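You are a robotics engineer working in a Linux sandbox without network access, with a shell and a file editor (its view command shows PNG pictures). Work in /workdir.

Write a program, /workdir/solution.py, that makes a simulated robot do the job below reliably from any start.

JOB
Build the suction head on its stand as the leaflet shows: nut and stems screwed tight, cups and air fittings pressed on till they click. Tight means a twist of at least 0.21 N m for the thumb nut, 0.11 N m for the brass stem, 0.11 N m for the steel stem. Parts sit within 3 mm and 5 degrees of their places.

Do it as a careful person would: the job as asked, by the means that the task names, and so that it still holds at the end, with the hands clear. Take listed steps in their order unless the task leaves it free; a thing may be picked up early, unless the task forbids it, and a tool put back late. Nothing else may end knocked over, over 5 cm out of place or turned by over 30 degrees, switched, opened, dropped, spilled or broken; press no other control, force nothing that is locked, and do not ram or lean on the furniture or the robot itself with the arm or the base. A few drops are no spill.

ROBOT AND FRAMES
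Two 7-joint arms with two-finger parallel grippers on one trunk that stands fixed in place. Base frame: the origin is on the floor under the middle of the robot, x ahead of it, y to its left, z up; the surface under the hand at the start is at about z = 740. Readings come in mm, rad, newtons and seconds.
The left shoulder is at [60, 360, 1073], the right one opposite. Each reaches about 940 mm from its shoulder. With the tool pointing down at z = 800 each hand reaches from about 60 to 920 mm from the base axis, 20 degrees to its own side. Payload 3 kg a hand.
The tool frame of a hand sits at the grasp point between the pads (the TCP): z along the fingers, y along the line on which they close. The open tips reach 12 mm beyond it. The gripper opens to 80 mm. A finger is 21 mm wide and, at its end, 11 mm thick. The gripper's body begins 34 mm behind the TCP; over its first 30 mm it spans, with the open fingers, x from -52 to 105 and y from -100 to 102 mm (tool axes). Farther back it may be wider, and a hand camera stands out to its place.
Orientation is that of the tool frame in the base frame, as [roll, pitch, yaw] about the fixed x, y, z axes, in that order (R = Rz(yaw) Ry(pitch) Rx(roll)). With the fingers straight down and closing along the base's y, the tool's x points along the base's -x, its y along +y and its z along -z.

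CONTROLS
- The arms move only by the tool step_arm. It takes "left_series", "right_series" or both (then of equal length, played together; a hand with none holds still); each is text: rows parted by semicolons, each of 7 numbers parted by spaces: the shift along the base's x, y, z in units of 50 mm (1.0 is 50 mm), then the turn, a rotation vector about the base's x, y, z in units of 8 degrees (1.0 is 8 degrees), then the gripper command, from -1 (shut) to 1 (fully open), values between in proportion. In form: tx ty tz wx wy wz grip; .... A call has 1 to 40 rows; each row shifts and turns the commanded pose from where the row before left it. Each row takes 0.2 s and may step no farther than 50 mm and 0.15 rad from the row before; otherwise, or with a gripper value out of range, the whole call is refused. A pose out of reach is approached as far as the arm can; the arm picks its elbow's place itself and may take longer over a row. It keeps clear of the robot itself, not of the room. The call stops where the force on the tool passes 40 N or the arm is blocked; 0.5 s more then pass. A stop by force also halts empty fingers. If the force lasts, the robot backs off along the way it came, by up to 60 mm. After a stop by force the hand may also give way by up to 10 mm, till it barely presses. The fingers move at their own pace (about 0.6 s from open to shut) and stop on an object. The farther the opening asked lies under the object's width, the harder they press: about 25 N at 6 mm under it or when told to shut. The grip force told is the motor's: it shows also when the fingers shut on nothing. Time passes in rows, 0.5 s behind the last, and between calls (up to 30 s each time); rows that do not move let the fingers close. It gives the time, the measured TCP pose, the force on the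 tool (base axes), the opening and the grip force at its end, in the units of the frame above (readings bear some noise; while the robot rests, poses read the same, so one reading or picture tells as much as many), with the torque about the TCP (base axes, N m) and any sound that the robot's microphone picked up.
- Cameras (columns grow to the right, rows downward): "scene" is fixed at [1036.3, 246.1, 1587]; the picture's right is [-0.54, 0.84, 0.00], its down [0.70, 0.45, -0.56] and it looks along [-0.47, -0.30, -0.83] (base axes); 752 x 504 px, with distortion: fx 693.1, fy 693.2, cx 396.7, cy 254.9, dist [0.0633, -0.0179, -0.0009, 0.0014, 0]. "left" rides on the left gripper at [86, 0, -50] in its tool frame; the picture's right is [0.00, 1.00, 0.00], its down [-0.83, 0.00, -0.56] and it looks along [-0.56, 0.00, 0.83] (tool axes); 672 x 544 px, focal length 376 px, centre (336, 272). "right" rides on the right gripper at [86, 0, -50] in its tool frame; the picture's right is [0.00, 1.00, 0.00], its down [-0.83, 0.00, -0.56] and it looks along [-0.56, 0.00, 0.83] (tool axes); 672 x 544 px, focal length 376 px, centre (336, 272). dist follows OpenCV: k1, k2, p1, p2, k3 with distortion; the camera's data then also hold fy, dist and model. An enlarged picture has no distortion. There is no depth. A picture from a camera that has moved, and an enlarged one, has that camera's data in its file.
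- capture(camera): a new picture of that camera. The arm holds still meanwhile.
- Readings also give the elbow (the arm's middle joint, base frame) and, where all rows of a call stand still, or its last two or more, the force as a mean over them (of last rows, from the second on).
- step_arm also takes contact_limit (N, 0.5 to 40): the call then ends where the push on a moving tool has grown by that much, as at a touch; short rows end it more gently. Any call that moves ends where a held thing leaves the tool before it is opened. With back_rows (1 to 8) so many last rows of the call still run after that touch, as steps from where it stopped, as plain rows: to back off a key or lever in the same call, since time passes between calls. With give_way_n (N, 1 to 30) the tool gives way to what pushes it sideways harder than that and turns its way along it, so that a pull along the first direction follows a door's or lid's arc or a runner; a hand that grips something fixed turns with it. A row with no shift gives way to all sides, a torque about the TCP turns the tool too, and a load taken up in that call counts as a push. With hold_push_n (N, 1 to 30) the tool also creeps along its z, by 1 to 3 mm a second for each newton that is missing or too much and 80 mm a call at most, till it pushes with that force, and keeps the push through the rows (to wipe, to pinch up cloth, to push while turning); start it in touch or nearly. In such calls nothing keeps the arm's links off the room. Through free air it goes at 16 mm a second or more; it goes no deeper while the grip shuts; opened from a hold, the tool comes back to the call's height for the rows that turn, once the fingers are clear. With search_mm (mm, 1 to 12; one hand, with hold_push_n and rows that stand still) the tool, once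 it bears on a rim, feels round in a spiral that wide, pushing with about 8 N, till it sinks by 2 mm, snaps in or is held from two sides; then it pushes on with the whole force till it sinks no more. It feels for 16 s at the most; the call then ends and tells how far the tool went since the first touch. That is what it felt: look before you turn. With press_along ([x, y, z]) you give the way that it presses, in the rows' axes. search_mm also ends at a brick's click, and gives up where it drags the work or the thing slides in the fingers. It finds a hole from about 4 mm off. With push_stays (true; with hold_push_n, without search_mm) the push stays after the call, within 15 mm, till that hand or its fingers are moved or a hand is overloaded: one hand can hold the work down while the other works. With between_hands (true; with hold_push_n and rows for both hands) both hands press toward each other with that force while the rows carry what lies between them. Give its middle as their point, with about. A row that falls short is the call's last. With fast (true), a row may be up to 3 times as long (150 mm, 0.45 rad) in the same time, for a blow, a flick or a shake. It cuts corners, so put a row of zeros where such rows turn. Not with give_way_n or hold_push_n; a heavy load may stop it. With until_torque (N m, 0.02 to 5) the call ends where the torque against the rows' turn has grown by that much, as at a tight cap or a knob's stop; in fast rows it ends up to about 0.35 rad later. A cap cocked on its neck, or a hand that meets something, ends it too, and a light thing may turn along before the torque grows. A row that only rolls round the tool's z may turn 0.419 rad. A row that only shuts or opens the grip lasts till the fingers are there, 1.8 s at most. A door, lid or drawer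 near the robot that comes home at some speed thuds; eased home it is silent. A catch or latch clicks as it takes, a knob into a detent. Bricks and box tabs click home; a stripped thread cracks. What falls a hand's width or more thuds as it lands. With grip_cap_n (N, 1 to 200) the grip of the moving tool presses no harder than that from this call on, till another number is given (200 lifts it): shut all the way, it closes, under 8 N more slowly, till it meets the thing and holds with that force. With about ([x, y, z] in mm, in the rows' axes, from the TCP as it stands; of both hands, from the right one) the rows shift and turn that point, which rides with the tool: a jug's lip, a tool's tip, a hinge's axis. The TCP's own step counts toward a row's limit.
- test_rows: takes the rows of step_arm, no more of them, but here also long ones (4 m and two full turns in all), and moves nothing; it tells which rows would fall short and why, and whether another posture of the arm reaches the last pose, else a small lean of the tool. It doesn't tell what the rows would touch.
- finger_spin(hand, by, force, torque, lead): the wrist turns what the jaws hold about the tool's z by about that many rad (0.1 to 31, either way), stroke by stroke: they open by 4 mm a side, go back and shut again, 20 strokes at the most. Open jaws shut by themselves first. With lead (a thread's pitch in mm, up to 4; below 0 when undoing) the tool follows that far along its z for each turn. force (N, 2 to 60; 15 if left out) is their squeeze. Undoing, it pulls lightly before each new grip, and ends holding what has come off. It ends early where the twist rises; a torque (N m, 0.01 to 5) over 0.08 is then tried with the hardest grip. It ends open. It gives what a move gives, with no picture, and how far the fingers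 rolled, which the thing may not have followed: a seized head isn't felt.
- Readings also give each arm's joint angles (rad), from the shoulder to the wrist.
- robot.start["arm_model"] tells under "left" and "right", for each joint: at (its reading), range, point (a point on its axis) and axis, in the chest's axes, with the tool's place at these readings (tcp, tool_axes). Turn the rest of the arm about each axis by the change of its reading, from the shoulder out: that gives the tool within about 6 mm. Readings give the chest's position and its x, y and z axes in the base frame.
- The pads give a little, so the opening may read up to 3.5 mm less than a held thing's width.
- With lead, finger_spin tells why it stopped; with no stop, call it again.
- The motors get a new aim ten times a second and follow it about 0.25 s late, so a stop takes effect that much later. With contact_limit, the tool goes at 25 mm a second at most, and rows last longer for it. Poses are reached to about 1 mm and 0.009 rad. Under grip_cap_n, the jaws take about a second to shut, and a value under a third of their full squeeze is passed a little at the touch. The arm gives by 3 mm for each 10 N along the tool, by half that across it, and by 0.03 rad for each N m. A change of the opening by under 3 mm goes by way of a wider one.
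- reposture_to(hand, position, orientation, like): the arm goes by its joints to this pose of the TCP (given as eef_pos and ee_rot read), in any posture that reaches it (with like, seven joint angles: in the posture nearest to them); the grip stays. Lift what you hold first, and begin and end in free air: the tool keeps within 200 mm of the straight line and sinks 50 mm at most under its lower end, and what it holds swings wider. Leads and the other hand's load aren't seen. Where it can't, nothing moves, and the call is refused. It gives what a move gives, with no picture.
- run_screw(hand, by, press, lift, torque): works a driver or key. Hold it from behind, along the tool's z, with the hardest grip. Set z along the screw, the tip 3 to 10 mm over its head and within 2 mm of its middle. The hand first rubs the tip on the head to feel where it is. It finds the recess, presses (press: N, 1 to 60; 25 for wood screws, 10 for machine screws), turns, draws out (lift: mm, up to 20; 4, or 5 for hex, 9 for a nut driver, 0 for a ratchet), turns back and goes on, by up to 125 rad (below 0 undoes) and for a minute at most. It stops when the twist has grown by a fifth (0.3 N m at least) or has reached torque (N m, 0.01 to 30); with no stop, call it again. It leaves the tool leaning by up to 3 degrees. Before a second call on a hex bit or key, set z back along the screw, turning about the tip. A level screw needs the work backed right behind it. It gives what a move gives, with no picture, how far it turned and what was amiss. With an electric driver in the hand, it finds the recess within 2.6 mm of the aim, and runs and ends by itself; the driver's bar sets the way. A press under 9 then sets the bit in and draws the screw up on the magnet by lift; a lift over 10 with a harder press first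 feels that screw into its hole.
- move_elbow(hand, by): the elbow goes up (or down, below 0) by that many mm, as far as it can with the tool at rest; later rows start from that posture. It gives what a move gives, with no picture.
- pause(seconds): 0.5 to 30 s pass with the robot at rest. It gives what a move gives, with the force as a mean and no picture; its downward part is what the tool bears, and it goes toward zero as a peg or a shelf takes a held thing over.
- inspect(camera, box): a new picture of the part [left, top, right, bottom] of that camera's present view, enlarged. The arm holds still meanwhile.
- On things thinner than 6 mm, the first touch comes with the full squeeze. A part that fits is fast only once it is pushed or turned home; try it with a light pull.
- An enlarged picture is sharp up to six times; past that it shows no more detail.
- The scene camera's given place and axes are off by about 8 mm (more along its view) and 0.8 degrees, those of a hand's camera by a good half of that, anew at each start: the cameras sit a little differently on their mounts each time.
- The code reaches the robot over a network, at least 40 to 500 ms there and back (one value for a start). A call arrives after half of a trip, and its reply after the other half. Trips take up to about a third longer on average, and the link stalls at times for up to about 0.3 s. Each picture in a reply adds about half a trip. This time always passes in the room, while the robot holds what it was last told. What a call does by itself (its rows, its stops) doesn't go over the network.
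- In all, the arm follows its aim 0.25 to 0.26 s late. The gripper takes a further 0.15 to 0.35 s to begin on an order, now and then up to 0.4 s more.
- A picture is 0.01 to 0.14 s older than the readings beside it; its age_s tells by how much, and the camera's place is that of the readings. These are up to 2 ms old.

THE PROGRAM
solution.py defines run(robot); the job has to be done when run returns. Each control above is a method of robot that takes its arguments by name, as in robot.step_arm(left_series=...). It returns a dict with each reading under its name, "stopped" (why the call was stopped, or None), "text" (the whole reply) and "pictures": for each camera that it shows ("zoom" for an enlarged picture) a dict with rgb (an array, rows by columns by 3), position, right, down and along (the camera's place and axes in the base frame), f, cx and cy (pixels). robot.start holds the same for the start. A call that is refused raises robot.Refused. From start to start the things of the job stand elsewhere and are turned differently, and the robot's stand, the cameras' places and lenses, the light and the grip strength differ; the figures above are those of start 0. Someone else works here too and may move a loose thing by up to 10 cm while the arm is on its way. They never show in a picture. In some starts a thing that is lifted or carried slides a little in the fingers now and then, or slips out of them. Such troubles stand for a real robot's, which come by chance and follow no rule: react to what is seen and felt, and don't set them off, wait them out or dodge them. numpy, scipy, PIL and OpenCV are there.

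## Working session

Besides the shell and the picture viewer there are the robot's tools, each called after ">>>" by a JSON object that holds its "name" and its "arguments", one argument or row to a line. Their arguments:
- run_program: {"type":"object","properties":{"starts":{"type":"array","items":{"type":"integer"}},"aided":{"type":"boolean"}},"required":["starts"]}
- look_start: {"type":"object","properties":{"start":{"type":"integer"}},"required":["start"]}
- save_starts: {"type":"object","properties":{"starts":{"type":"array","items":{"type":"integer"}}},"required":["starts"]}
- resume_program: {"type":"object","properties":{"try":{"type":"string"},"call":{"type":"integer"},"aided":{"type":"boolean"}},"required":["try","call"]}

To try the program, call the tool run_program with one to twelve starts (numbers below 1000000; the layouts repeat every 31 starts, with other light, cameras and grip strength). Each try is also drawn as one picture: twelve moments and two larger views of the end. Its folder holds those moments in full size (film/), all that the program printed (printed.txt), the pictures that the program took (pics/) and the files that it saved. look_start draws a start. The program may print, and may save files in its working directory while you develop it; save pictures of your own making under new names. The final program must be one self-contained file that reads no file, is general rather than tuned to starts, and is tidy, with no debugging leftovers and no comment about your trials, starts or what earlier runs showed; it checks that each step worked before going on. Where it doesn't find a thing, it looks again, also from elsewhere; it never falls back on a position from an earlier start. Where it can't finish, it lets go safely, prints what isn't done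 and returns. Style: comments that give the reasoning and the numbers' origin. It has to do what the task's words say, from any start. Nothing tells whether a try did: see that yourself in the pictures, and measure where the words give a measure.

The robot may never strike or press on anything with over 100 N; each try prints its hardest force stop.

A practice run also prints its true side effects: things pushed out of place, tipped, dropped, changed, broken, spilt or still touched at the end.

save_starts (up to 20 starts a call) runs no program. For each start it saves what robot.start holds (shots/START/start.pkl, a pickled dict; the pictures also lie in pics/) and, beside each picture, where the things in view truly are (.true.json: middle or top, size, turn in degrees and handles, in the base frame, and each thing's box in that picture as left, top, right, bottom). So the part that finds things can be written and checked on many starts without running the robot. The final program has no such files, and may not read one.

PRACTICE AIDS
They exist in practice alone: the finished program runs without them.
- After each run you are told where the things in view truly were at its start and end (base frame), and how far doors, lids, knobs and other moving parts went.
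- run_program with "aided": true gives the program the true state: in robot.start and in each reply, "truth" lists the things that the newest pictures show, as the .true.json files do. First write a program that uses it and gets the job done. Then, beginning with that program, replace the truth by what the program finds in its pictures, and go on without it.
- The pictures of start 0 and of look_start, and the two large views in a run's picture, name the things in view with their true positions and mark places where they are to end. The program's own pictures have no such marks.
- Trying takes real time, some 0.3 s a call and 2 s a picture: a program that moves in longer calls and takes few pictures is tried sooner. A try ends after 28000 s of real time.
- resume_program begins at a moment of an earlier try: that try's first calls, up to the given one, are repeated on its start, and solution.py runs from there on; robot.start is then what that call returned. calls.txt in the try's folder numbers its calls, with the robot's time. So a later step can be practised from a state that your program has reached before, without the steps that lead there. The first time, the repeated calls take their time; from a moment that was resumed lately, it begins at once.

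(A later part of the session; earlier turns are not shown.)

View /workdir/v/a.png

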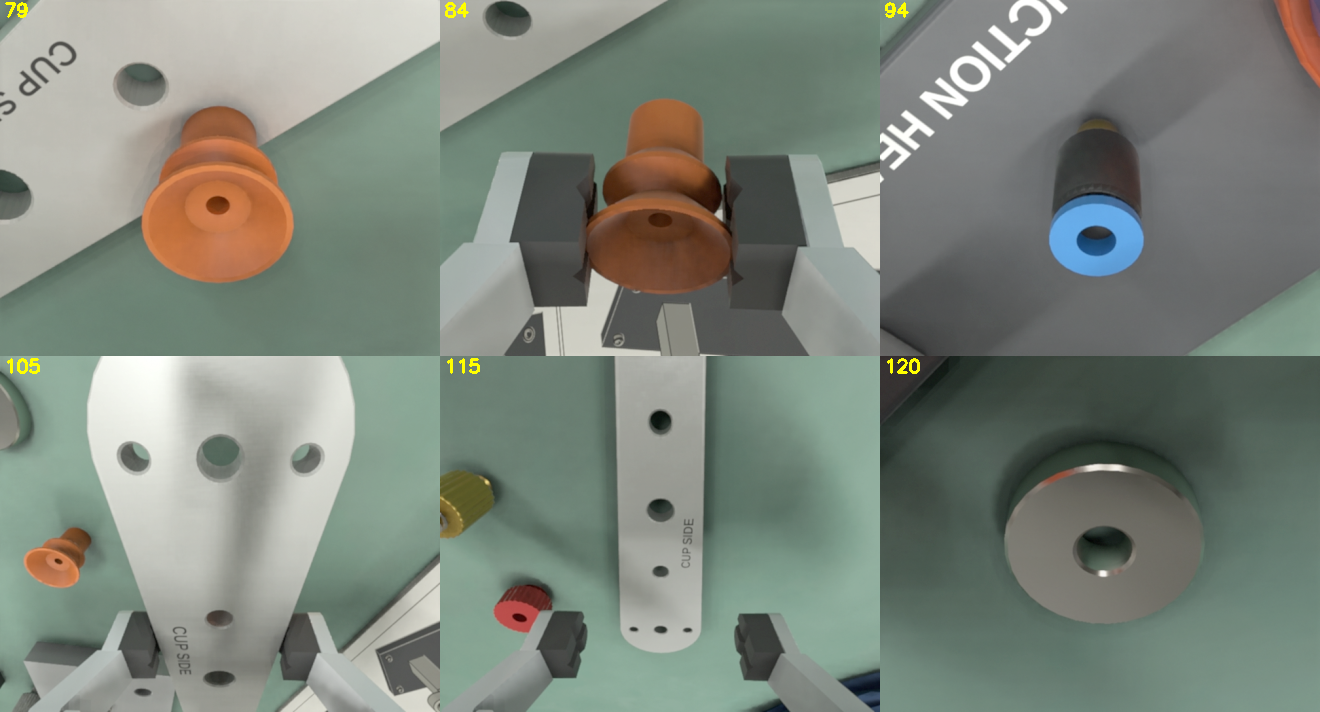

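```bash
cd /workdir && wc -l src/*.py && cat src/00_head.py src/10_geometry.py src/20_shapes.py src/25_parts.py
```

```text
   10 src/00_head.py
  329 src/10_geometry.py
  109 src/20_shapes.py
   66 src/25_parts.py
  147 src/30_vision.py
  162 src/35_search.py
   52 src/36_fixtures.py
  107 src/37_finder.py
  191 src/40_arm.py
   81 src/50_space.py
  239 src/55_bench.py
  150 src/60_grips.py
  283 src/70_job.py
 1926 total
"""Builds the suction head on its stand."""

import functools
import itertools

import cv2
import numpy as np
from scipy import ndimage
from scipy.spatial.transform import Rotation

# ---------------------------------------------------------------------------
# Geometry: poses and solids. Lengths are mm, angles rad, forces N.
# ---------------------------------------------------------------------------

UP = np.array([0.0, 0.0, 1.0])
note = checkpoint = lambda *words: None  # DEV


class Setback(Exception):
    """A step didn't work; it may be tried anew."""


def turn(vector):
    """Rotation matrix of a rotation vector."""
    return cv2.Rodrigues(np.asarray(vector, float).reshape(3, 1))[0]


def turn_of(matrix):
    """Rotation vector of a rotation matrix."""
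    return Rotation.from_matrix(matrix).as_rotvec()


def unit(vector):
    vector = np.asarray(vector, float)
    return vector / np.maximum(np.linalg.norm(vector, axis=-1, keepdims=True), 1e-9)


def length(vector):
    return float(np.linalg.norm(vector))


def level(angle):
    """The horizontal direction at this angle from the base's x."""
    return np.array([np.cos(angle), np.sin(angle), 0.0])


def bearing(vector):
    return float(np.arctan2(vector[1], vector[0]))


def wrap(angle, period=2 * np.pi):
    return (angle + period / 2) % period - period / 2


def angle_between(a, b):
    return float(np.arccos(np.clip(unit(a) @ unit(b), -1, 1)))


def swing(a, b):
    """The shortest rotation that takes direction a to direction b."""
    axis = np.cross(a, b)
    if length(axis) < 1e-9:
        axis = np.cross(a, [0.6, 0.8, 0.1])
    return turn(unit(axis) * angle_between(a, b))


class Pose:
    """A place p and axes R (as columns)."""

    def __init__(self, p=(0, 0, 0), R=None):
        self.p = np.array(p, float)
        self.R = np.eye(3) if R is None else np.array(R, float)

    def __matmul__(self, other):
        return Pose(self.p + self.R @ other.p, self.R @ other.R)

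    def inverse(self):
        return Pose(-self.R.T @ self.p, self.R.T)

    def out(self, points):
        return np.asarray(points, float) @ self.R.T + self.p

    def into(self, points):
        return (np.asarray(points, float) - self.p) @ self.R

    def shifted(self, by):
        return Pose(self.p + by, self.R)

    def raised(self, by):
        return Pose(self.p + UP * by, self.R)

    def turned(self, vector, about=None):
        about = self.p if about is None else about
        R = turn(vector)
        return Pose(about + R @ (self.p - about), R @ self.R)

    def toward(self, other, share):
        return Pose(self.p + (other.p - self.p) * share,
                    turn(turn_of(other.R @ self.R.T) * share) @ self.R)

    @property
    def axis(self):
        return self.R[:, 2]

    @property
    def yaw(self):
        return bearing(self.R[:, 0])

    @property
    def tilt(self):
        return angle_between(self.axis, UP)


def upright(p, yaw=0.0):
    return Pose(p, turn(UP * yaw))


def circle(radius, centre, spacing=1.5):
    """Points and tangents round a level circle."""
    count = int(np.clip(2 * np.pi * radius / spacing, 14, 72))
    a = np.arange(count) * 2 * np.pi / count
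    c, s, zero = np.cos(a), np.sin(a), np.zeros(count)
    return np.c_[c, s, zero] * radius + centre, np.c_[-s, c, zero]


def segment(a, b, spacing=1.5):
    """Points and tangents along a straight edge, its ends left out."""
    a, b = np.array(a, float), np.array(b, float)
    count = int(np.clip(length(b - a) / spacing, 1, 36))
    share = (np.arange(count)[:, None] + 0.5) / count
    return a + (b - a) * share, np.tile(unit(b - a), (count, 1))


def joined(pieces):
    return tuple(np.concatenate(column) for column in zip(*pieces))


class Lathe:
    """A turned solid. Its outline runs from the axis at the bottom to the axis at the top, as
    (radius, height, colour of the face that begins there)."""

    CELL, RIM = 0.2, 14.0

    def __init__(self, outline, at=(0, 0), smooth=()):
        self.rh = np.array([point[:2] for point in outline], float)
        self.colours = [point[2] for point in outline[:-1]]
        self.at = np.array([at[0], at[1], 0.0])
        self.rings = [circle(r, self.at + UP * h) for k, (r, h) in enumerate(self.rh)
                      if r > 0 and k not in smooth]
        self.low = np.array([0.0, self.rh[:, 1].min() - self.RIM])
        self.high = self.rh.max(0) + self.RIM
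        r, h = np.meshgrid(*(np.arange(a, b + self.CELL, self.CELL) for a, b in zip(self.low, self.high)),
                           indexing="ij")
        gap, inside = np.full(r.shape, np.inf), np.zeros(r.shape, bool)
        for (r0, h0), (r1, h1) in zip(self.rh, self.rh[1:]):
            share = np.clip(((r - r0) * (r1 - r0) + (h - h0) * (h1 - h0))
                            / ((r1 - r0) ** 2 + (h1 - h0) ** 2), 0, 1)
            gap = np.minimum(gap, np.hypot(r - r0 - share * (r1 - r0), h - h0 - share * (h1 - h0)))
            if h0 != h1:
                inside ^= ((h0 > h) != (h1 > h)) & (r < r0 + (h - h0) * (r1 - r0) / (h1 - h0))
        self.field = np.where(inside, -gap, gap).astype(np.float32)

    def distance(self, points):
        r = np.hypot(points[..., 0] - self.at[0], points[..., 1] - self.at[1])
        h = points[..., 2]
        rc, hc = np.minimum(r, self.high[0]), np.clip(h, self.low[1], self.high[1])
        near = self.field[(rc / self.CELL + 0.5).astype(int), ((hc - self.low[1]) / self.CELL + 0.5).astype(int)]
        return near + np.hypot(r - rc, h - hc)

    def edges(self, eye):
        """Its rings, and the lines where each face turns away from the eye."""
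        pieces, eye = list(self.rings), eye - self.at
        for (r0, h0), (r1, h1) in zip(self.rh, self.rh[1:]):
            if abs(h1 - h0) > 1.4:
                cosine = (r0 + (r1 - r0) / (h1 - h0) * (eye[2] - h0)) / max(np.hypot(*eye[:2]), 1e-6)
                for side in (-1, 1) if abs(cosine) < 0.95 else ():
                    way = level(bearing(eye) + side * np.arccos(cosine))
                    pieces.append(segment(self.at + way * r0 + UP * h0, self.at + way * r1 + UP * h1))
        return joined(pieces)

    def skin(self, spacing):
        points, colours = [], []
        for a, b, colour in zip(self.rh, self.rh[1:], self.colours):
            for r, h, _ in segment([*a, 0], [*b, 0], spacing)[0]:
                count = max(3, int(2 * np.pi * r / spacing))
                angles = np.arange(count) * 2 * np.pi / count + h
                points += [self.at + level(angle) * r + UP * h for angle in angles]
                colours += [colour] * count
        return np.array(points), np.array(colours)


class Slab:
    """A convex outline (counter-clockwise) drawn out from one height to another."""

    def __init__(self, outline, bottom, top, colour):
        self.corners = np.array(outline, float)
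        self.bottom, self.top, self.colour = bottom, top, colour
        sides = np.roll(self.corners, -1, 0) - self.corners
        self.normals = unit(np.c_[sides[:, 1], -sides[:, 0]])
        self.offsets = (self.normals * self.corners).sum(1)
        self.lines = joined([segment([*a, z], [*(a + side), z], 3) for z in (bottom, top)
                             for a, side in zip(self.corners, sides)]
                            + [segment([*a, bottom], [*a, top], 3) for a in self.corners if len(sides) == 4])

    def distance(self, points):
        across = (points[..., :2] @ self.normals.T - self.offsets).max(-1)
        along = np.maximum(self.bottom - points[..., 2], points[..., 2] - self.top)
        return np.minimum(np.maximum(across, along), 0) + np.hypot(np.maximum(across, 0), np.maximum(along, 0))

    def edges(self, eye):
        return self.lines

    def skin(self, spacing):
        low, high = self.corners.min(0), self.corners.max(0)
        grid = np.stack(np.meshgrid(*(np.arange(a + spacing / 2, b, spacing) for a, b in zip(low, high))), -1)
        grid = grid[(grid @ self.normals.T - self.offsets).max(-1) < -1]
        points = [np.c_[grid, np.full(len(grid), z)] for z in (self.bottom, self.top)]
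        for z in segment([0, 0, self.bottom], [0, 0, self.top], spacing)[0][:, 2]:
            points += [segment([*a, z], [*b, z], spacing)[0]
                       for a, b in zip(self.corners, np.roll(self.corners, -1, 0))]
        points = np.concatenate(points)
        return points, np.array([self.colour] * len(points))


class Moved:
    """A solid set at a pose within its shape."""

    def __init__(self, solid, pose):
        self.solid, self.pose = solid, pose

    def distance(self, points):
        return self.solid.distance(self.pose.into(points))

    def edges(self, eye):
        points, tangents = self.solid.edges(self.pose.into(eye))
        return self.pose.out(points), tangents @ self.pose.R.T

    def skin(self, spacing):
        points, colours = self.solid.skin(spacing)
        return self.pose.out(points), colours


def box(x0, x1, y0, y1, bottom, top, colour="any"):
    return Slab([(x0, y0), (x1, y0), (x1, y1), (x0, y1)], bottom, top, colour)


def peg(radius, bottom, top, at, tip=1.5):
    """A steel pin with a tapered tip."""
    return Lathe([(0, bottom, "any"), (radius, bottom, "any"), (radius, top - tip, "any"),
                  (radius - 0.7 * tip, top, "any"), (0, top)], at, smooth=(2,))


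class Shape:
    """Solids that belong together, and the mouths of holes in them as (radius, x, y, z)."""

    def __init__(self, solids, holes=(), spacing=4.0):
        self.solids = solids
        self.holes = [circle(hole[0], np.array(hole[1:], float), 1.0) for hole in holes]
        points, colours = joined([solid.skin(spacing) for solid in solids])
        outer = self.distance(points) > -0.3
        self.points, self.colours = points[outer], colours[outer]
        self.cloud = np.concatenate([self.points, self.edges(UP * 1e6)[0]])
        self.middle = (self.cloud.min(0) + self.cloud.max(0)) / 2
        self.radius = np.linalg.norm(self.cloud - self.middle, axis=1).max() + 1
        self.round = len(solids) == 1 and isinstance(solids[0], Lathe) and not any(hole[1] or hole[2] for hole in holes)
        self.looks = {}

    def distance(self, points):
        return np.min([solid.distance(points) for solid in self.solids], axis=0)

    def edges(self, eye):
        return joined([solid.edges(eye) for solid in self.solids] + self.holes)

    def look(self, eye):
        """A sample of the edges (points, tangents) and of the faces (points, colours) that show from about there.
        It is kept, for directions 4 degrees apart, as a search asks for it many times."""
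        way = eye - self.middle
        spin = bearing(way) * self.round
        key = (round((bearing(way) - spin) / 0.07), round(angle_between(way, UP) / 0.07), round(4 * np.log(length(way))))
        if key not in self.looks:
            eye = self.middle + turn(UP * key[0] * 0.07) @ turn([0, key[1] * 0.07, 0]) @ UP * np.exp(key[2] / 4)
            self.looks[key] = []
            for points, more in (self.edges(eye), (self.points, self.colours)):
                seen = np.flatnonzero(~Thing(self, Pose()).hides(points, eye))
                seen = seen[::1 + len(seen) // 130]
                self.looks[key] += [points[seen], more[seen]]
        points, tangents, faces, colours = self.looks[key]
        back = turn(UP * spin).T
        return points @ back, tangents @ back, faces @ back, colours


class Thing:
    """A shape at a pose."""

    def __init__(self, shape, pose):
        self.shape, self.pose = shape, pose

    @property
    def middle(self):
        return self.pose.out(self.shape.middle)

    @property
    def cloud(self):
        return self.pose.out(self.shape.cloud)

    def distance(self, points):
        return self.shape.distance(self.pose.into(points))

    def gap(self, points):
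        """Least distance to any of the points; only those near the thing are tried."""
        rough = np.linalg.norm(points - self.middle, axis=-1) - self.shape.radius
        near = rough < 30
        return float(self.distance(points[near]).min()) if near.any() else float(rough.min())

    def hides(self, points, eye):
        """Which of the points the thing hides from the eye: their sight lines are walked."""
        ways = unit(eye - points)
        along = ((self.middle - points) * ways).sum(1)
        half = self.shape.radius ** 2 - ((self.middle - points) ** 2).sum(1) + along ** 2
        half = np.sqrt(np.maximum(half, 0))
        begin = np.maximum(along - half, 0.5)
        end = np.minimum(along + half, np.linalg.norm(eye - points, axis=1))
        hidden = np.zeros(len(points), bool)
        walking = np.flatnonzero(begin < end)
        while len(walking):
            gap = self.distance(points[walking] + ways[walking] * begin[walking, None])
            hidden[walking] = gap < -0.25
            begin[walking] += np.maximum(gap, 0.8)
            walking = walking[~hidden[walking] & (begin[walking] < end[walking])]
        return hidden


def in_sight(points, eye, things):
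    seen = np.ones(len(points), bool)
    for thing in things:
        seen[seen] = ~thing.hides(points[seen], eye)
    return seen


# ---------------------------------------------------------------------------
# The things of the job, as measured on the things themselves. z = 0 is each one's foot.
# ---------------------------------------------------------------------------

def one_colour(colour, outline, **options):
    return Lathe([(r, h, colour) for r, h in outline], **options)


def both_faces(height, holes):
    return [(r, x, y, z) for r, x, y in holes for z in (0, height)]


def stem_shape(colour, thread, knurl, barb):
    """Thread, knurled body, spring, collar and the barb that takes a cup."""
    return Shape([Lathe([(0, 0, colour), (thread, 0, colour), (thread, 7.7, colour), (knurl, 7.7, colour),
                         (knurl, 30.2, colour), (5.0, 30.2, "any"), (5.0, 46.2, colour), (7.4, 46.2, colour),
                         (7.4, 52.7, colour), (barb, 52.7, colour), (barb, 58.0, colour),
                         (barb - 1.3, 60.3, colour), (0, 60.3)], smooth=(5, 6, 10))], spacing=3)


def cup_shape(colour, neck, fold, waist, lip, floor):
    """Neck, one fold of bellows, and the lip with its hollow."""
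    return Shape([one_colour(colour, [(0, 0), (neck, 0), (neck, 11.3), (fold, 15.3), (waist, 19.5), (lip, 24.7),
                                      (lip, 25.6), (lip - 1, 25.6), (floor, 20.2), (0, 20.2)], smooth=(5, 7, 8))],
                 [(2.0, 0, 0, 20.2), (neck - 4, 0, 0, 0)], spacing=3)


def arm_outline():
    """Round a hub of radius 27 and, 166 mm on, a tip of radius 14."""
    side = np.arccos((27 - 14) / 166)
    return ([(level(a) * 14)[:2] + (166, 0) for a in np.linspace(-side, side, 11)]
            + [(level(a) * 27)[:2] for a in np.linspace(side, 2 * np.pi - side, 19)])


PIN_RADIUS = 18.0  # the stand's pins, the flange's dowels and their holes all lie on this circle
SEAT_TOP = 30.0
STAND = Shape([
    box(-53.7, 198.9, -44.8, 44.8, 0, 9.6, "slate"),
    one_colour("orange", [(0, 9.6), (31.85, 9.6), (31.85, SEAT_TOP - 1.2), (30.4, SEAT_TOP), (0, SEAT_TOP)]),
    peg(2.95, SEAT_TOP, 38, (PIN_RADIUS, 0)), peg(2.95, SEAT_TOP, 38, (-PIN_RADIUS, 0)),
    box(134.8, 158.4, -11.9, 11.9, 9.6, 61.8, "pale")],
    [(1.95, x, y, 14.3) for x in (-42.3, 187.5) for y in (-33, 33)], spacing=7)
TRAY_TOP = 16.0
TRAY_ON_BENCH = Pose([219.6, 139.9, 0])  # the tray is bolted down beside the stand
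WALL = 590.0  # the wall behind the bench, along the stand's y
TRAY = Shape([box(-87.2, 87.2, -55, 55, 0, TRAY_TOP, "grey"),
              peg(1.8, TRAY_TOP, 24, (-60, -30), 1), peg(1.8, TRAY_TOP, 24, (0, -30), 1),
              peg(4.3, TRAY_TOP, 20, (-30, 0), 0.8), peg(4.3, TRAY_TOP, 20, (30, 0), 0.8)],
             [(7, -60, 30, TRAY_TOP), (5.2, 0, 30, TRAY_TOP), (5.2, 60, 30, TRAY_TOP), (5.2, 60, -30, TRAY_TOP)],
             spacing=7)
FLANGE = Shape([one_colour("blue", [(0, 0), (27.9, 0), (27.9, 17.8), (0, 17.8)]), peg(3.9, 17.8, 64, (0, 0)),
                peg(2.5, 17.8, 42, (0, PIN_RADIUS), 2), peg(2.5, 17.8, 42, (0, -PIN_RADIUS), 2)],
               [(3.3, x, 0, 0) for x in (-PIN_RADIUS, PIN_RADIUS)])
SPACER = Shape([one_colour("black", [(0, 0), (25.9, 0), (25.9, 13.8), (0, 13.8)])],
               both_faces(13.8, [(4.5, 0, 0), (3.0, 0, PIN_RADIUS), (3.0, 0, -PIN_RADIUS)]))
ARM = Shape([Slab(arm_outline(), 0, 10, "pale")],
            both_faces(10, [(4.5, 0, 0), (3.0, 0, PIN_RADIUS), (3.0, 0, -PIN_RADIUS),
                            (4.5, 52, 0), (6.3, 90, 0), (4.5, 128, 0), (4.5, 166, 0)]), spacing=5)
WASHER = Shape([one_colour("steel", [(0, 0), (15.9, 0), (15.9, 7.7), (0, 7.7)])],
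               both_faces(7.7, [(4.6, 0, 0)]), spacing=3)
NUT = Shape([one_colour("red", [(0, 0), (10, 0), (10, 7), (14.6, 7), (14.6, 19), (0, 19)])],
            both_faces(19, [(4.2, 0, 0)]), spacing=3)
BRASS_STEM = stem_shape("brass", 5.8, 10.8, 3.9)
STEEL_STEM = stem_shape("steel", 3.8, 8.8, 2.9)
BLACK_CUP = cup_shape("black", 8.0, 14.3, 9.3, 16.9, 4.0)
ORANGE_CUP = cup_shape("orange", 7.0, 10.0, 6.5, 11.9, 5.5)
FITTING = Shape([Lathe([(0, 0, "brass"), (3.9, 0, "brass"), (3.9, 8, "black"), (6.8, 8, "black"),
                        (6.8, 25, "black"), (4.4, 25, "any"), (4.4, 27.1, "blue"), (6.9, 27.1, "blue"),
                        (6.9, 29.1, "blue"), (0, 29.1)], smooth=(5, 6))], [(3.0, 0, 0, 29.1)], spacing=2.5)
# The leaflet's board leans back from its lower edge (the x axis) over a foot that lies on the mat.
LEAFLET = Shape([Moved(box(-210, 210, 0, 297, -3, 0, "pale"), Pose(R=turn([np.radians(63), 0, 0]))),
                 box(-210, 210, 6, 193, 0, 1, "any")], spacing=12)

# The hand in the tool frame, as boxes (x0, x1, y0, y1, z0, z1). A finger is drawn with its pad's face at y = 0.
FINGER_BOXES = [(-10.5, 10.5, 0, 14, -5.5, 12), (-10.5, 10.5, 5, 20, -13, -5.5), (-10.5, 10.5, 12, 27, -34, -13)]
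BODY_BOXES = [(-19.5, 19.5, -103, 103, -60, -34), (-28, 28, -105, 105, -134, -60), (-44, 44, -44, 44, -215, -107),
              (-52, -19, -16, 16, -80, -41.5), (28, 80, -6, 6, -96, -68), (74, 112, -14, 14, -81, -43)]
FINGER = Shape([box(*corners) for corners in FINGER_BOXES], spacing=8)
LENS = Pose([86, 0, -50], [[0, -0.8266, -0.5628], [1, 0, 0], [0, -0.5628, 0.8266]])


def fingers(tool, width):
    return [Thing(FINGER, tool @ upright([0, side * width / 2, 0], np.pi * (side < 0))) for side in (1, -1)]


class Hand:
    """The hand's room at one opening. It is the same on both sides of its xz plane, so one finger stands for both."""

    def __init__(self, width):
        spans = np.array(BODY_BOXES + FINGER_BOXES, np.float32).reshape(-1, 3, 2)
        spans[len(BODY_BOXES):, 1] += width / 2
        self.centres, self.halves = spans.mean(2), (spans[..., 1] - spans[..., 0]) / 2

    def gap(self, tool, points, most):
        """From the nearest of the points, told up to the given distance."""
        local = tool.into(points).astype(np.float32)
        local[:, 1] = np.abs(local[:, 1])
        local = local[(local[:, 2] < 12 + most) & (local[:, 1] < 105 + most) & (np.abs(local[:, 0] - 30) < 82 + most)]
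        x, y, z = (np.abs(local[:, k] - self.centres[:, k, None]) - self.halves[:, k, None] for k in range(3))
        deepest = float(np.maximum(np.maximum(x, y), z).min(initial=most))
        if deepest <= 0 or deepest >= most:
            return deepest
        return min(most, float(np.sqrt((np.maximum(x, 0) ** 2 + np.maximum(y, 0) ** 2 + np.maximum(z, 0) ** 2).min())))

    def lowest(self, tool, fingers_only=False):
        up = tool.R[2] * [1, -np.sign(tool.R[2, 1]), 1]
        return tool.p[2] + float((self.centres @ up - self.halves @ np.abs(up))[len(BODY_BOXES) * fingers_only:].min())


class Part(Thing):
    """A loose part. Its pose is None while it isn't known.

    seat: where its foot belongs, from the middle of the stand's seat at table height.
    cue: the colour by which it is spotted, and that patch's height and size.
    sure: the likeness that only the part itself reaches; it is lower for parts with faint edges.
    bands: where it can be gripped, best first, as (x, lowest point of the pads on it, width);
        those that begin below 0 are for when it is upside down.
    guide: the number of the part that it goes on or into; None for the stand. entry: how far it goes on or in.
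    period: the turn about its axis after which it is the same again; 0 for any turn.
    topples: the tilts (degrees) at which it can lie, other than upright.
    twist: how tight it is to be screwed (N m). clicks: it is pressed on."""

    def __init__(self, name, shape, seat, cue, sure, bands, guide, entry, period=0.0, topples=(), twist=None, clicks=False):
        super().__init__(shape, None)
        self.name, self.seat, self.cue, self.sure, self.bands = name, Pose(seat), cue, sure, bands
        self.guide, self.entry, self.period, self.topples = guide, entry, period, np.radians(topples)
        self.twist, self.clicks = twist, clicks
        self.done = False
        self.examined = False  # seen from close by and from several sides since it was last moved
        self.last_place = None

    def forget(self):
        if self.pose:
            self.last_place, self.pose = self.middle, None
        self.done = self.examined = False

    def resting(self, spot, yaw, tilt=0.0):
        """Its pose with its middle over a spot and its lowest point at the spot's height."""
        axes = turn(UP * yaw) @ turn([0, tilt, 0])
        middle = axes @ self.shape.middle
        return Pose(spot - [middle[0], middle[1], (self.shape.cloud @ axes[2]).min()], axes)

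    def poses(self, spot, tilts):
        """All the ways it can be turned at those tilts, in steps of 12 to 20 degrees."""
        level_yaws = np.arange(0, self.period, 0.2) if self.period else [0.0]
        return [self.resting(spot, yaw, tilt) for tilt in tilts
                for yaw in (np.arange(18) * np.pi / 9 if 0 < tilt < 3.1 else level_yaws)]


def parts_of_the_job():
    """In the leaflet's order. Each lies on the one before; threads and spigots go into the arm, 72 mm up."""
    # The tool arm balances at x = 67; it tapers, so the pads meet it with their edge nearer to the hub.
    along_arm = [(x, 1.3, 55.7 - 0.157 * x) for x in (67, 77, 57, 88, 46)]
    fitting = dict(shape=FITTING, cue=("blue", 28, 12), sure=0.42, guide=2, entry=8, topples=(90, 180), clicks=True,
                   bands=[(0, 17, 13.6), (0, 21, 13.6), (0, 23.5, 13.6), (0, 9, 13.6), (0, -1, 13.6)])
    return [
        Part("tool flange", FLANGE, (0, 0, 30), ("blue", 14, 50), 0.48, [(0, 26, 7.8), (0, 37, 7.8), (0, 46, 7.8)], None, 8,
             period=np.pi),
        Part("spacer", SPACER, (0, 0, 48), ("black", 10, 46), 0.48, [(0, 3.5, 51.8), (0, 7, 51.8)], 0, 46, period=np.pi),
        Part("tool arm", ARM, (0, 0, 62), ("pale", 10, 40), 0.48, along_arm, 0, 32, period=2 * np.pi),
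        Part("washer", WASHER, (0, 0, 72), ("steel", 7, 28), 0.52, [(0, 1.3, 31.8)], 0, 22),
        Part("thumb nut", NUT, (0, 0, 80), ("red", 15, 26), 0.55, [(0, 7.5, 29.2), (0, 11, 29.2), (0, -6, 29.2), (0, -9, 29.2)], 0, 14,
             topples=(90, 180), twist=0.21),
        Part("brass stem", BRASS_STEM, (90, 0, 64.3), ("brass", 15, 22), 0.44, [(0, 19.5, 21.6), (0, 10, 21.6)], 2, 7.7,
             topples=(90,), twist=0.11),
        Part("steel stem", STEEL_STEM, (166, 0, 64.3), ("steel", 52, 15), 0.47, [(0, 19.5, 17.6), (0, 10, 17.6)], 2, 7.7,
             topples=(90,), twist=0.11),
        Part("black cup", BLACK_CUP, (90, 0, 117), ("black", 18, 26), 0.53, [(0, 13, 33.8), (0, 18, 33.8), (0, -3, 28.6), (0, -6, 28.6)], 5, 7.6,
             topples=(68, 180), clicks=True),
        Part("orange cup", ORANGE_CUP, (166, 0, 117), ("orange", 17, 20), 0.53, [(0, 13, 23.8), (0, 18, 23.8), (0, -3, 20), (0, -6, 20)], 6, 7.6,
             topples=(80, 180), clicks=True),
        Part("inner air fitting", seat=(52, 0, 64), **fitting),
        Part("outer air fitting", seat=(128, 0, 64), **fitting)]
```

```bash
cd /workdir && cat src/30_vision.py src/35_search.py
```

```text
# ---------------------------------------------------------------------------
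# Vision: models are laid over the pictures and moved till their edges meet those seen.
# ---------------------------------------------------------------------------

class Camera:
    """What is learnt about one camera: how it really sits on its mount, and its colour cast."""

    def __init__(self):
        self.error, self.cast, self.known = Pose(), None, False
        self.shift, self.shifts = np.zeros(3), []

    def compare(self, told, expected):
        """The place told with a picture lies up to 1 mm, always the same way, from where the tool's reading puts it."""
        if not self.known:
            self.shifts.append(expected - told)
            self.shift = np.mean(self.shifts, axis=0)


class View:
    """One picture and the place it was taken from."""

    def __init__(self, picture, camera, screens=()):
        u, _, v = np.linalg.svd(np.column_stack([picture[key] for key in ("right", "down", "along")]))
        self.told = Pose(picture["position"], u @ v)
        self.camera, self.screens = camera, list(screens)
        self.f = float(picture["f"])
        self.centre = np.array([picture["cx"], picture["cy"]], float) - 0.5
        self.rgb = cv2.GaussianBlur(picture["rgb"].astype(np.float32), (0, 0), 0.8)
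        self.size = np.array(self.rgb.shape[1::-1])
        self.sketches = {}

    @property
    def pose(self):
        return self.told.shifted(self.camera.shift) @ self.camera.error

    @property
    def tool(self):
        return self.told.shifted(self.camera.shift) @ LENS.inverse()

    def pixels(self, points):
        local = self.pose.into(points)
        return local[..., :2] / np.maximum(local[..., 2:], 1e-3) * self.f + self.centre

    def holds(self, pixels, margin=2):
        return ((pixels >= margin) & (pixels <= self.size - 1 - margin)).all(-1)

    def scale(self, point):
        """Pixels to the mm at a point."""
        return self.f / max(self.pose.into(point)[2], 1.0)

    def outline(self, thing, others=(), screened=True):
        """The thing's edge points that this view should show, their pixels, and the edges' normals there."""
        eye = self.pose.p
        points, tangents = thing.shape.edges(thing.pose.into(eye))
        points, tangents = thing.pose.out(points), tangents @ thing.pose.R.T
        pixels = self.pixels(points)
        keep = self.holds(pixels)
        keep[keep] = in_sight(points[keep], eye, [thing, *others, *self.screens * screened])
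        return points[keep], pixels[keep], self.normals(points[keep], tangents[keep])

    def normals(self, points, tangents):
        return unit(self.pixels(points + 0.2 * tangents) - self.pixels(points))[:, ::-1] * [1, -1]


def mosaic(tiles):
    """One picture from two rows of two. The exposure differs between pictures, so it is matched at the seams."""
    def below(upper, lower):
        return np.concatenate([upper, lower * np.median((upper[-1] + 1) / (lower[0] + 1))])

    rows = [below(*(tile["rgb"].swapaxes(0, 1).astype(np.float32) for tile in row)).swapaxes(0, 1) for row in tiles]
    return dict(tiles[0][0], rgb=np.ascontiguousarray(below(*rows)))


def sample(image, pixels):
    """An image's values at a 2-d array of pixel positions."""
    return cv2.remap(image, pixels.astype(np.float32), None, cv2.INTER_LINEAR, borderMode=cv2.BORDER_REPLICATE)


def edge_offsets(view, pixels, normals, reach):
    """How far along each normal (pixels) the nearest clear edge lies, and how clear it is (0 to 1)."""
    steps = np.arange(-np.ceil(reach) - 2, np.ceil(reach) + 2.1)
    lines = pixels[:, None] + normals[:, None] * steps[:, None]
    along = (normals[:, ::-1] * [1, -1])[:, None]
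    profile = sum(sample(view.rgb, lines + along * side) for side in (-2, -1, 0, 1, 2)) / 5
    slope = np.linalg.norm(profile[:, 2:] - profile[:, :-2], axis=2)
    # Contrast counts against the brightness round it, so that black on dark grey is an edge too.
    contrast = slope / (profile[:, 1:-1].mean(2) + 30)
    clear = contrast / (contrast + 0.1)
    peaks = (slope[:, 1:-1] >= slope[:, :-2]) & (slope[:, 1:-1] >= slope[:, 2:])
    best = (peaks * clear[:, 1:-1] * np.exp(-0.7 * (steps[2:-2] / reach) ** 2)).argmax(1) + 1
    rows = np.arange(len(best))
    a, b, c = slope[rows, best - 1], slope[rows, best], slope[rows, best + 1]
    fraction = np.clip(0.5 * (a - c) / np.minimum(a - 2 * b + c, -1e-6), -0.5, 0.5)
    return steps[1:-1][best] + fraction, np.where(peaks[rows, best - 1] & (b > 3), clear[rows, best], 0)


def fit(thing, views, freedom, reaches=(2.0, 1.2, 0.8, 0.5, 0.4), others=(), cameras=(), axes=np.eye(3)):
    """Moves a thing (and corrects the cameras named) till its edges lie on the pictures' edges.

    freedom: how far the thing may plausibly be off, as mm along and rad about the axes.
    reaches: how far (mm) an edge is looked for, round by round.
    Returns the share of its edges that were found in the pictures."""
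    first, count, share = thing.pose, 6 + 6 * len(cameras), 0.0
    pivot = thing.shape.middle
    # A hand camera's mount is off by about 5 mm and 0.5 degrees (task sheet).
    stiffness = np.diag(1 / np.maximum(np.r_[freedom, ([6.0] * 3 + [0.012] * 3) * len(cameras)], 1e-4) ** 2)
    stiffness[:6, :6] = np.kron(np.eye(2), axes) @ stiffness[:6, :6] @ np.kron(np.eye(2), axes).T
    for reach in reaches:
        rows, gaps, weights, widths, total = [], [], [], [], 0
        for view in views:
            points, pixels, normals = view.outline(thing, others)
            if len(points) < 6:
                continue
            scale, pose = view.scale(thing.middle), view.pose
            width = max(reach * scale, 2.0)
            offsets, clear = edge_offsets(view, pixels, normals, width)
            local = pose.into(points)
            slope = np.c_[normals, -(normals * local[:, :2]).sum(1) / local[:, 2]] * (view.f / local[:, 2:])
            outer = slope @ pose.R.T
            row = np.zeros((len(points), count))
            row[:, :6] = np.c_[outer, np.cross(points - thing.middle, outer)]
            if view.camera in cameras:
                k = 6 + 6 * cameras.index(view.camera)
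                row[:, k:k + 6] = np.c_[-slope, np.cross(slope, local)]
            # Neighbouring edge points err together, so each counts as good to 0.4 mm plus a pixel only.
            rows.append(row)
            gaps.append(offsets)
            weights.append(clear / (0.4 * scale + 1) ** 2)
            widths.append(np.full(len(points), width))
            total += len(points)
        if not rows:
            return 0.0
        rows, gaps, weights, widths = map(np.concatenate, (rows, gaps, weights, widths))
        drift = np.concatenate([thing.middle - first.out(pivot), turn_of(thing.pose.R @ first.R.T)]
                               + [np.r_[camera.error.p, turn_of(camera.error.R)] for camera in cameras])
        step = np.zeros(count)
        for tightness in (1.0, 1.5, 2.0, 2.5):
            trust = weights / (1 + (tightness * (gaps - rows @ step) / widths) ** 2) ** 2
            step = np.linalg.solve((rows.T * trust) @ rows + stiffness,
                                   (rows.T * trust) @ gaps - stiffness @ drift)
        thing.pose = thing.pose.turned(step[3:6], thing.middle).shifted(step[:3])
        for k, camera in enumerate(cameras, 1):
            camera.error = camera.error @ Pose(step[6 * k:6 * k + 3], turn(step[6 * k + 3:6 * k + 6]))
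        share = float(((weights > 0) & (np.abs(gaps - rows @ step) < 0.75 * widths)).sum() / total)
    return share


def ramp(value, zero, one):
    return np.clip((value - zero) / (one - zero), 0, 1)


def mat_colour(rgb):
    """The mat's colour in a picture, or None if little of it shows. It is the one large green area."""
    a, b = np.log((rgb[..., 0] + 4) / (rgb[..., 1] + 4)), np.log((rgb[..., 2] + 4) / (rgb[..., 1] + 4))
    green = (a + b < -0.27) & (a < -0.05) & (b < 0.08) & (a > -0.55) & (rgb[..., 1] > 40)
    return np.median(rgb[green], axis=0) if green.mean() > 0.05 else None


class Sketch:
    """A picture made smaller and turned into evidence, from 0 to 1, for edges and for colours."""

    WAYS = 8

    def __init__(self, view, shrink):
        self.shrink = shrink
        rgb = cv2.resize(view.rgb, None, fx=1 / shrink, fy=1 / shrink, interpolation=cv2.INTER_AREA)
        self.size = np.array(rgb.shape[1::-1])
        light = cv2.blur(rgb.mean(2), (3, 3))[..., None] + 30
        dx, dy = (cv2.Sobel(rgb, cv2.CV_32F, *order) / (4 * light) for order in ((1, 0), (0, 1)))
        slopes = np.array([np.linalg.norm(dx * np.cos(a) + dy * np.sin(a), axis=2)
                           for a in np.arange(self.WAYS) * np.pi / self.WAYS], np.float32)
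        slopes /= slopes + 0.12
        # An edge that crosses the model's edge speaks against it.
        self.edges = (slopes - 0.6 * np.roll(slopes, self.WAYS // 2, 0)).astype(np.float16)
        self.busy = slopes.max(0)
        # Beside white, the mat has 0.78 of the red and 0.915 of the blue: that undoes the colour cast.
        plain = (rgb / view.camera.cast * [0.78, 1, 0.915] + 0.05).astype(np.float32)
        a, b = np.log(plain[..., 0] / plain[..., 1]), np.log(plain[..., 2] / plain[..., 1])
        light, yellowness = plain.mean(2), -b / np.maximum(a, 0.05)
        neutral = ramp(a, -0.19, -0.1) * ramp(a, 0.3, 0.18) * ramp(np.abs(b), 0.35, 0.22)
        self.colours = {
            "mat": ramp(a, -0.1, -0.17) * ramp(b, 0.1, 0.02) * ramp(b, -0.35, -0.25),
            "blue": ramp(b - a, 0.4, 0.65) * ramp(b, 0.05, 0.2),
            "red": ramp(a, 0.2, 0.45) * ramp(yellowness, 0.4, 0.2),
            "orange": ramp(a, 0.15, 0.3) * ramp(yellowness, 0.12, 0.3) * ramp(yellowness, 2.2, 1.5),
            "brass": ramp(b, -0.25, -0.45) * ramp(yellowness, 1.4, 2.2),
            "black": np.maximum(neutral * ramp(light, 0.85, 0.5), ramp(light, 0.36, 0.24) * ramp(a, 0.4, 0.2)),
            "slate": neutral * ramp(light, 1.3, 1.0) * ramp(light, 0.25, 0.4),
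            "steel": neutral * ramp(light, 0.1, 0.3),
            "grey": neutral * ramp(light, 0.65, 0.9),
            "pale": neutral * ramp(light, 0.8, 1.1)}
        self.colours = {name: (255 * evidence).astype(np.uint8) for name, evidence in self.colours.items()}
        self.open = np.ones(rgb.shape[:2], np.uint8)
        for screen in view.screens:
            hull = cv2.convexHull((view.pixels(screen.cloud) / shrink).astype(np.int32))
            cv2.fillConvexPoly(self.open, hull, 0)

    def colour(self, name):
        return self.colours[name] / np.float32(255)

    def cells(self, pixels, moves=0):
        """Row and column of full-size pixels."""
        cells = ((pixels.astype(np.float32) + 0.5 + moves) / self.shrink).astype(np.int32)
        return np.clip(cells[..., 1], 0, self.size[1] - 1), np.clip(cells[..., 0], 0, self.size[0] - 1)


def sketch(view, point, step):
    """The view's sketch in which a pixel is about two thirds of a search step (mm) at the point."""
    grade = max(0, round(2 * np.log2(view.scale(point) * step / 1.5)))
    if grade not in view.sketches:
        view.sketches[grade] = Sketch(view, 2 ** (grade / 2))
    return view.sketches[grade]


def likeness(thing, shifts, views, step, others=(), past_fingers=False):
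    """How much the views look like the thing, shifted by each of the shifts: 0 to about 0.8.
    Views in which a finger covers the place are left out, unless it is looked for between the fingers."""
    total, count = np.zeros(len(shifts)), np.zeros(len(shifts))
    for view in views:
        spots, eye = view.pixels(thing.middle + shifts), view.pose.p
        seen = view.holds(spots, min(8, thing.shape.radius) * view.scale(thing.middle))
        drawn = sketch(view, thing.middle, step)
        if not past_fingers:
            seen &= drawn.open[drawn.cells(spots)] > 0
        if not seen.any():
            continue
        moves = (spots[seen] - view.pixels(thing.middle))[:, None].astype(np.float32)
        points, tangents, faces, colours = thing.shape.look(thing.pose.into(eye))
        points, tangents, faces = thing.pose.out(points), tangents @ thing.pose.R.T, thing.pose.out(faces)
        covers = [*others, *view.screens * past_fingers]
        edge, face = (in_sight(some, eye, covers) & view.holds(view.pixels(some)) for some in (points, faces))
        face &= colours != "any"
        if edge.sum() < 10:
            continue
        normals = view.normals(points[edge], tangents[edge])
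        ways = np.round(np.arctan2(normals[:, 1], normals[:, 0]) * Sketch.WAYS / np.pi).astype(int) % Sketch.WAYS
        edges = drawn.edges[(ways, *drawn.cells(view.pixels(points[edge]), moves))].mean(1, dtype=np.float32)
        paint = sum(drawn.colours[colour][drawn.cells(view.pixels(faces[face & (colours == colour)]), moves)].sum(1)
                    for colour in set(colours[face])) / max(255 * face.sum(), 1)
        # Edges alone are everywhere, so they count in full only where the colour is right too.
        weight = min(1, 0.1 + 1.5 * edge.mean())
        total[seen] += weight * (np.maximum(edges, 0) * (0.3 + 0.7 * paint) + 0.2 * paint)
        count[seen] += weight
    return total / (count + 0.2)


def square(reach, step):
    """Level shifts on a grid."""
    line = np.arange(-round(reach / step), round(reach / step) + 1) * step
    return np.array([(x, y, 0.0) for x in line for y in line])


def best_match(shape, poses, shifts, views, step, others=(), past_fingers=False):
    """The best of all poses with all shifts, as (likeness, pose)."""
    best = (-1.0, None)
    for pose in poses:
        scores = likeness(Thing(shape, pose), shifts, views, step, others, past_fingers)
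        if scores.max() > best[0]:
            best = (float(scores.max()), pose.shifted(shifts[scores.argmax()]))
    return best


class Chart:
    """The bench from above, on a grid that covers all that the hands can reach."""

    CELL = 2.0
    X, Y = np.arange(200, 1060, CELL), np.arange(-620, 620, CELL)
    GRID = np.stack(np.meshgrid(X, Y, [0.0], indexing="ij"), -1)[:, :, 0]

    @classmethod
    def layers(cls, views, colour, height):
        """For each view, the evidence for a colour at that height; masked where the view doesn't show the place."""
        layers = []
        for view in views:
            drawn = sketch(view, view.pose.out([0, 0, view.pose.p[2] - height]), 2.5)
            lens = np.array([[view.f, 0, view.centre[0]], [0, view.f, view.centre[1]], [0, 0, drawn.shrink]])
            corner = view.pose.into([cls.X[0], cls.Y[0], height])
            mapping = lens @ np.column_stack([view.pose.R[1] * cls.CELL, view.pose.R[0] * cls.CELL, corner])
            shown, evidence = (cv2.warpPerspective(image, mapping, (len(cls.Y), len(cls.X)),
                                                   flags=cv2.INTER_LINEAR | cv2.WARP_INVERSE_MAP)
                               for image in (drawn.open, drawn.colour(colour)))
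            layers.append(np.ma.masked_array(evidence, shown == 0))
        return np.ma.array(layers)

    @classmethod
    def colour(cls, views, colour, height):
        """What lies at that height shows in every view; a thing at another height in some only."""
        layers = cls.layers(views, colour, height)
        return (layers.mean(0) + layers.min(0)).filled(0) / 2

    @classmethod
    def peaks(cls, chart, size, least, most):
        """The middles of patches of about that size that stand out from their surroundings, best first."""
        smooth = np.subtract(*(share * cv2.GaussianBlur(chart.astype(np.float32), (0, 0), spread * size / cls.CELL)
                               for share, spread in ((1, 0.3), (0.7, 0.8))))
        tops = np.argwhere((smooth >= ndimage.maximum_filter(smooth, max(3, round(size / cls.CELL)))) & (smooth > least))
        tops = tops[np.argsort(-smooth[tuple(tops.T)])]
        spots = []
        for top in tops:
            if len(spots) < most and all(length(cls.GRID[tuple(top)] - spot) > size / 2 for spot in spots):
                spots.append(cls.GRID[tuple(top)])
        return spots

    @classmethod
    def cells(cls, points):
        cells = np.round((points[..., :2] - [cls.X[0], cls.Y[0]]) / cls.CELL).astype(int)
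        return np.clip(cells[..., 0], 0, len(cls.X) - 1), np.clip(cells[..., 1], 0, len(cls.Y) - 1)
```

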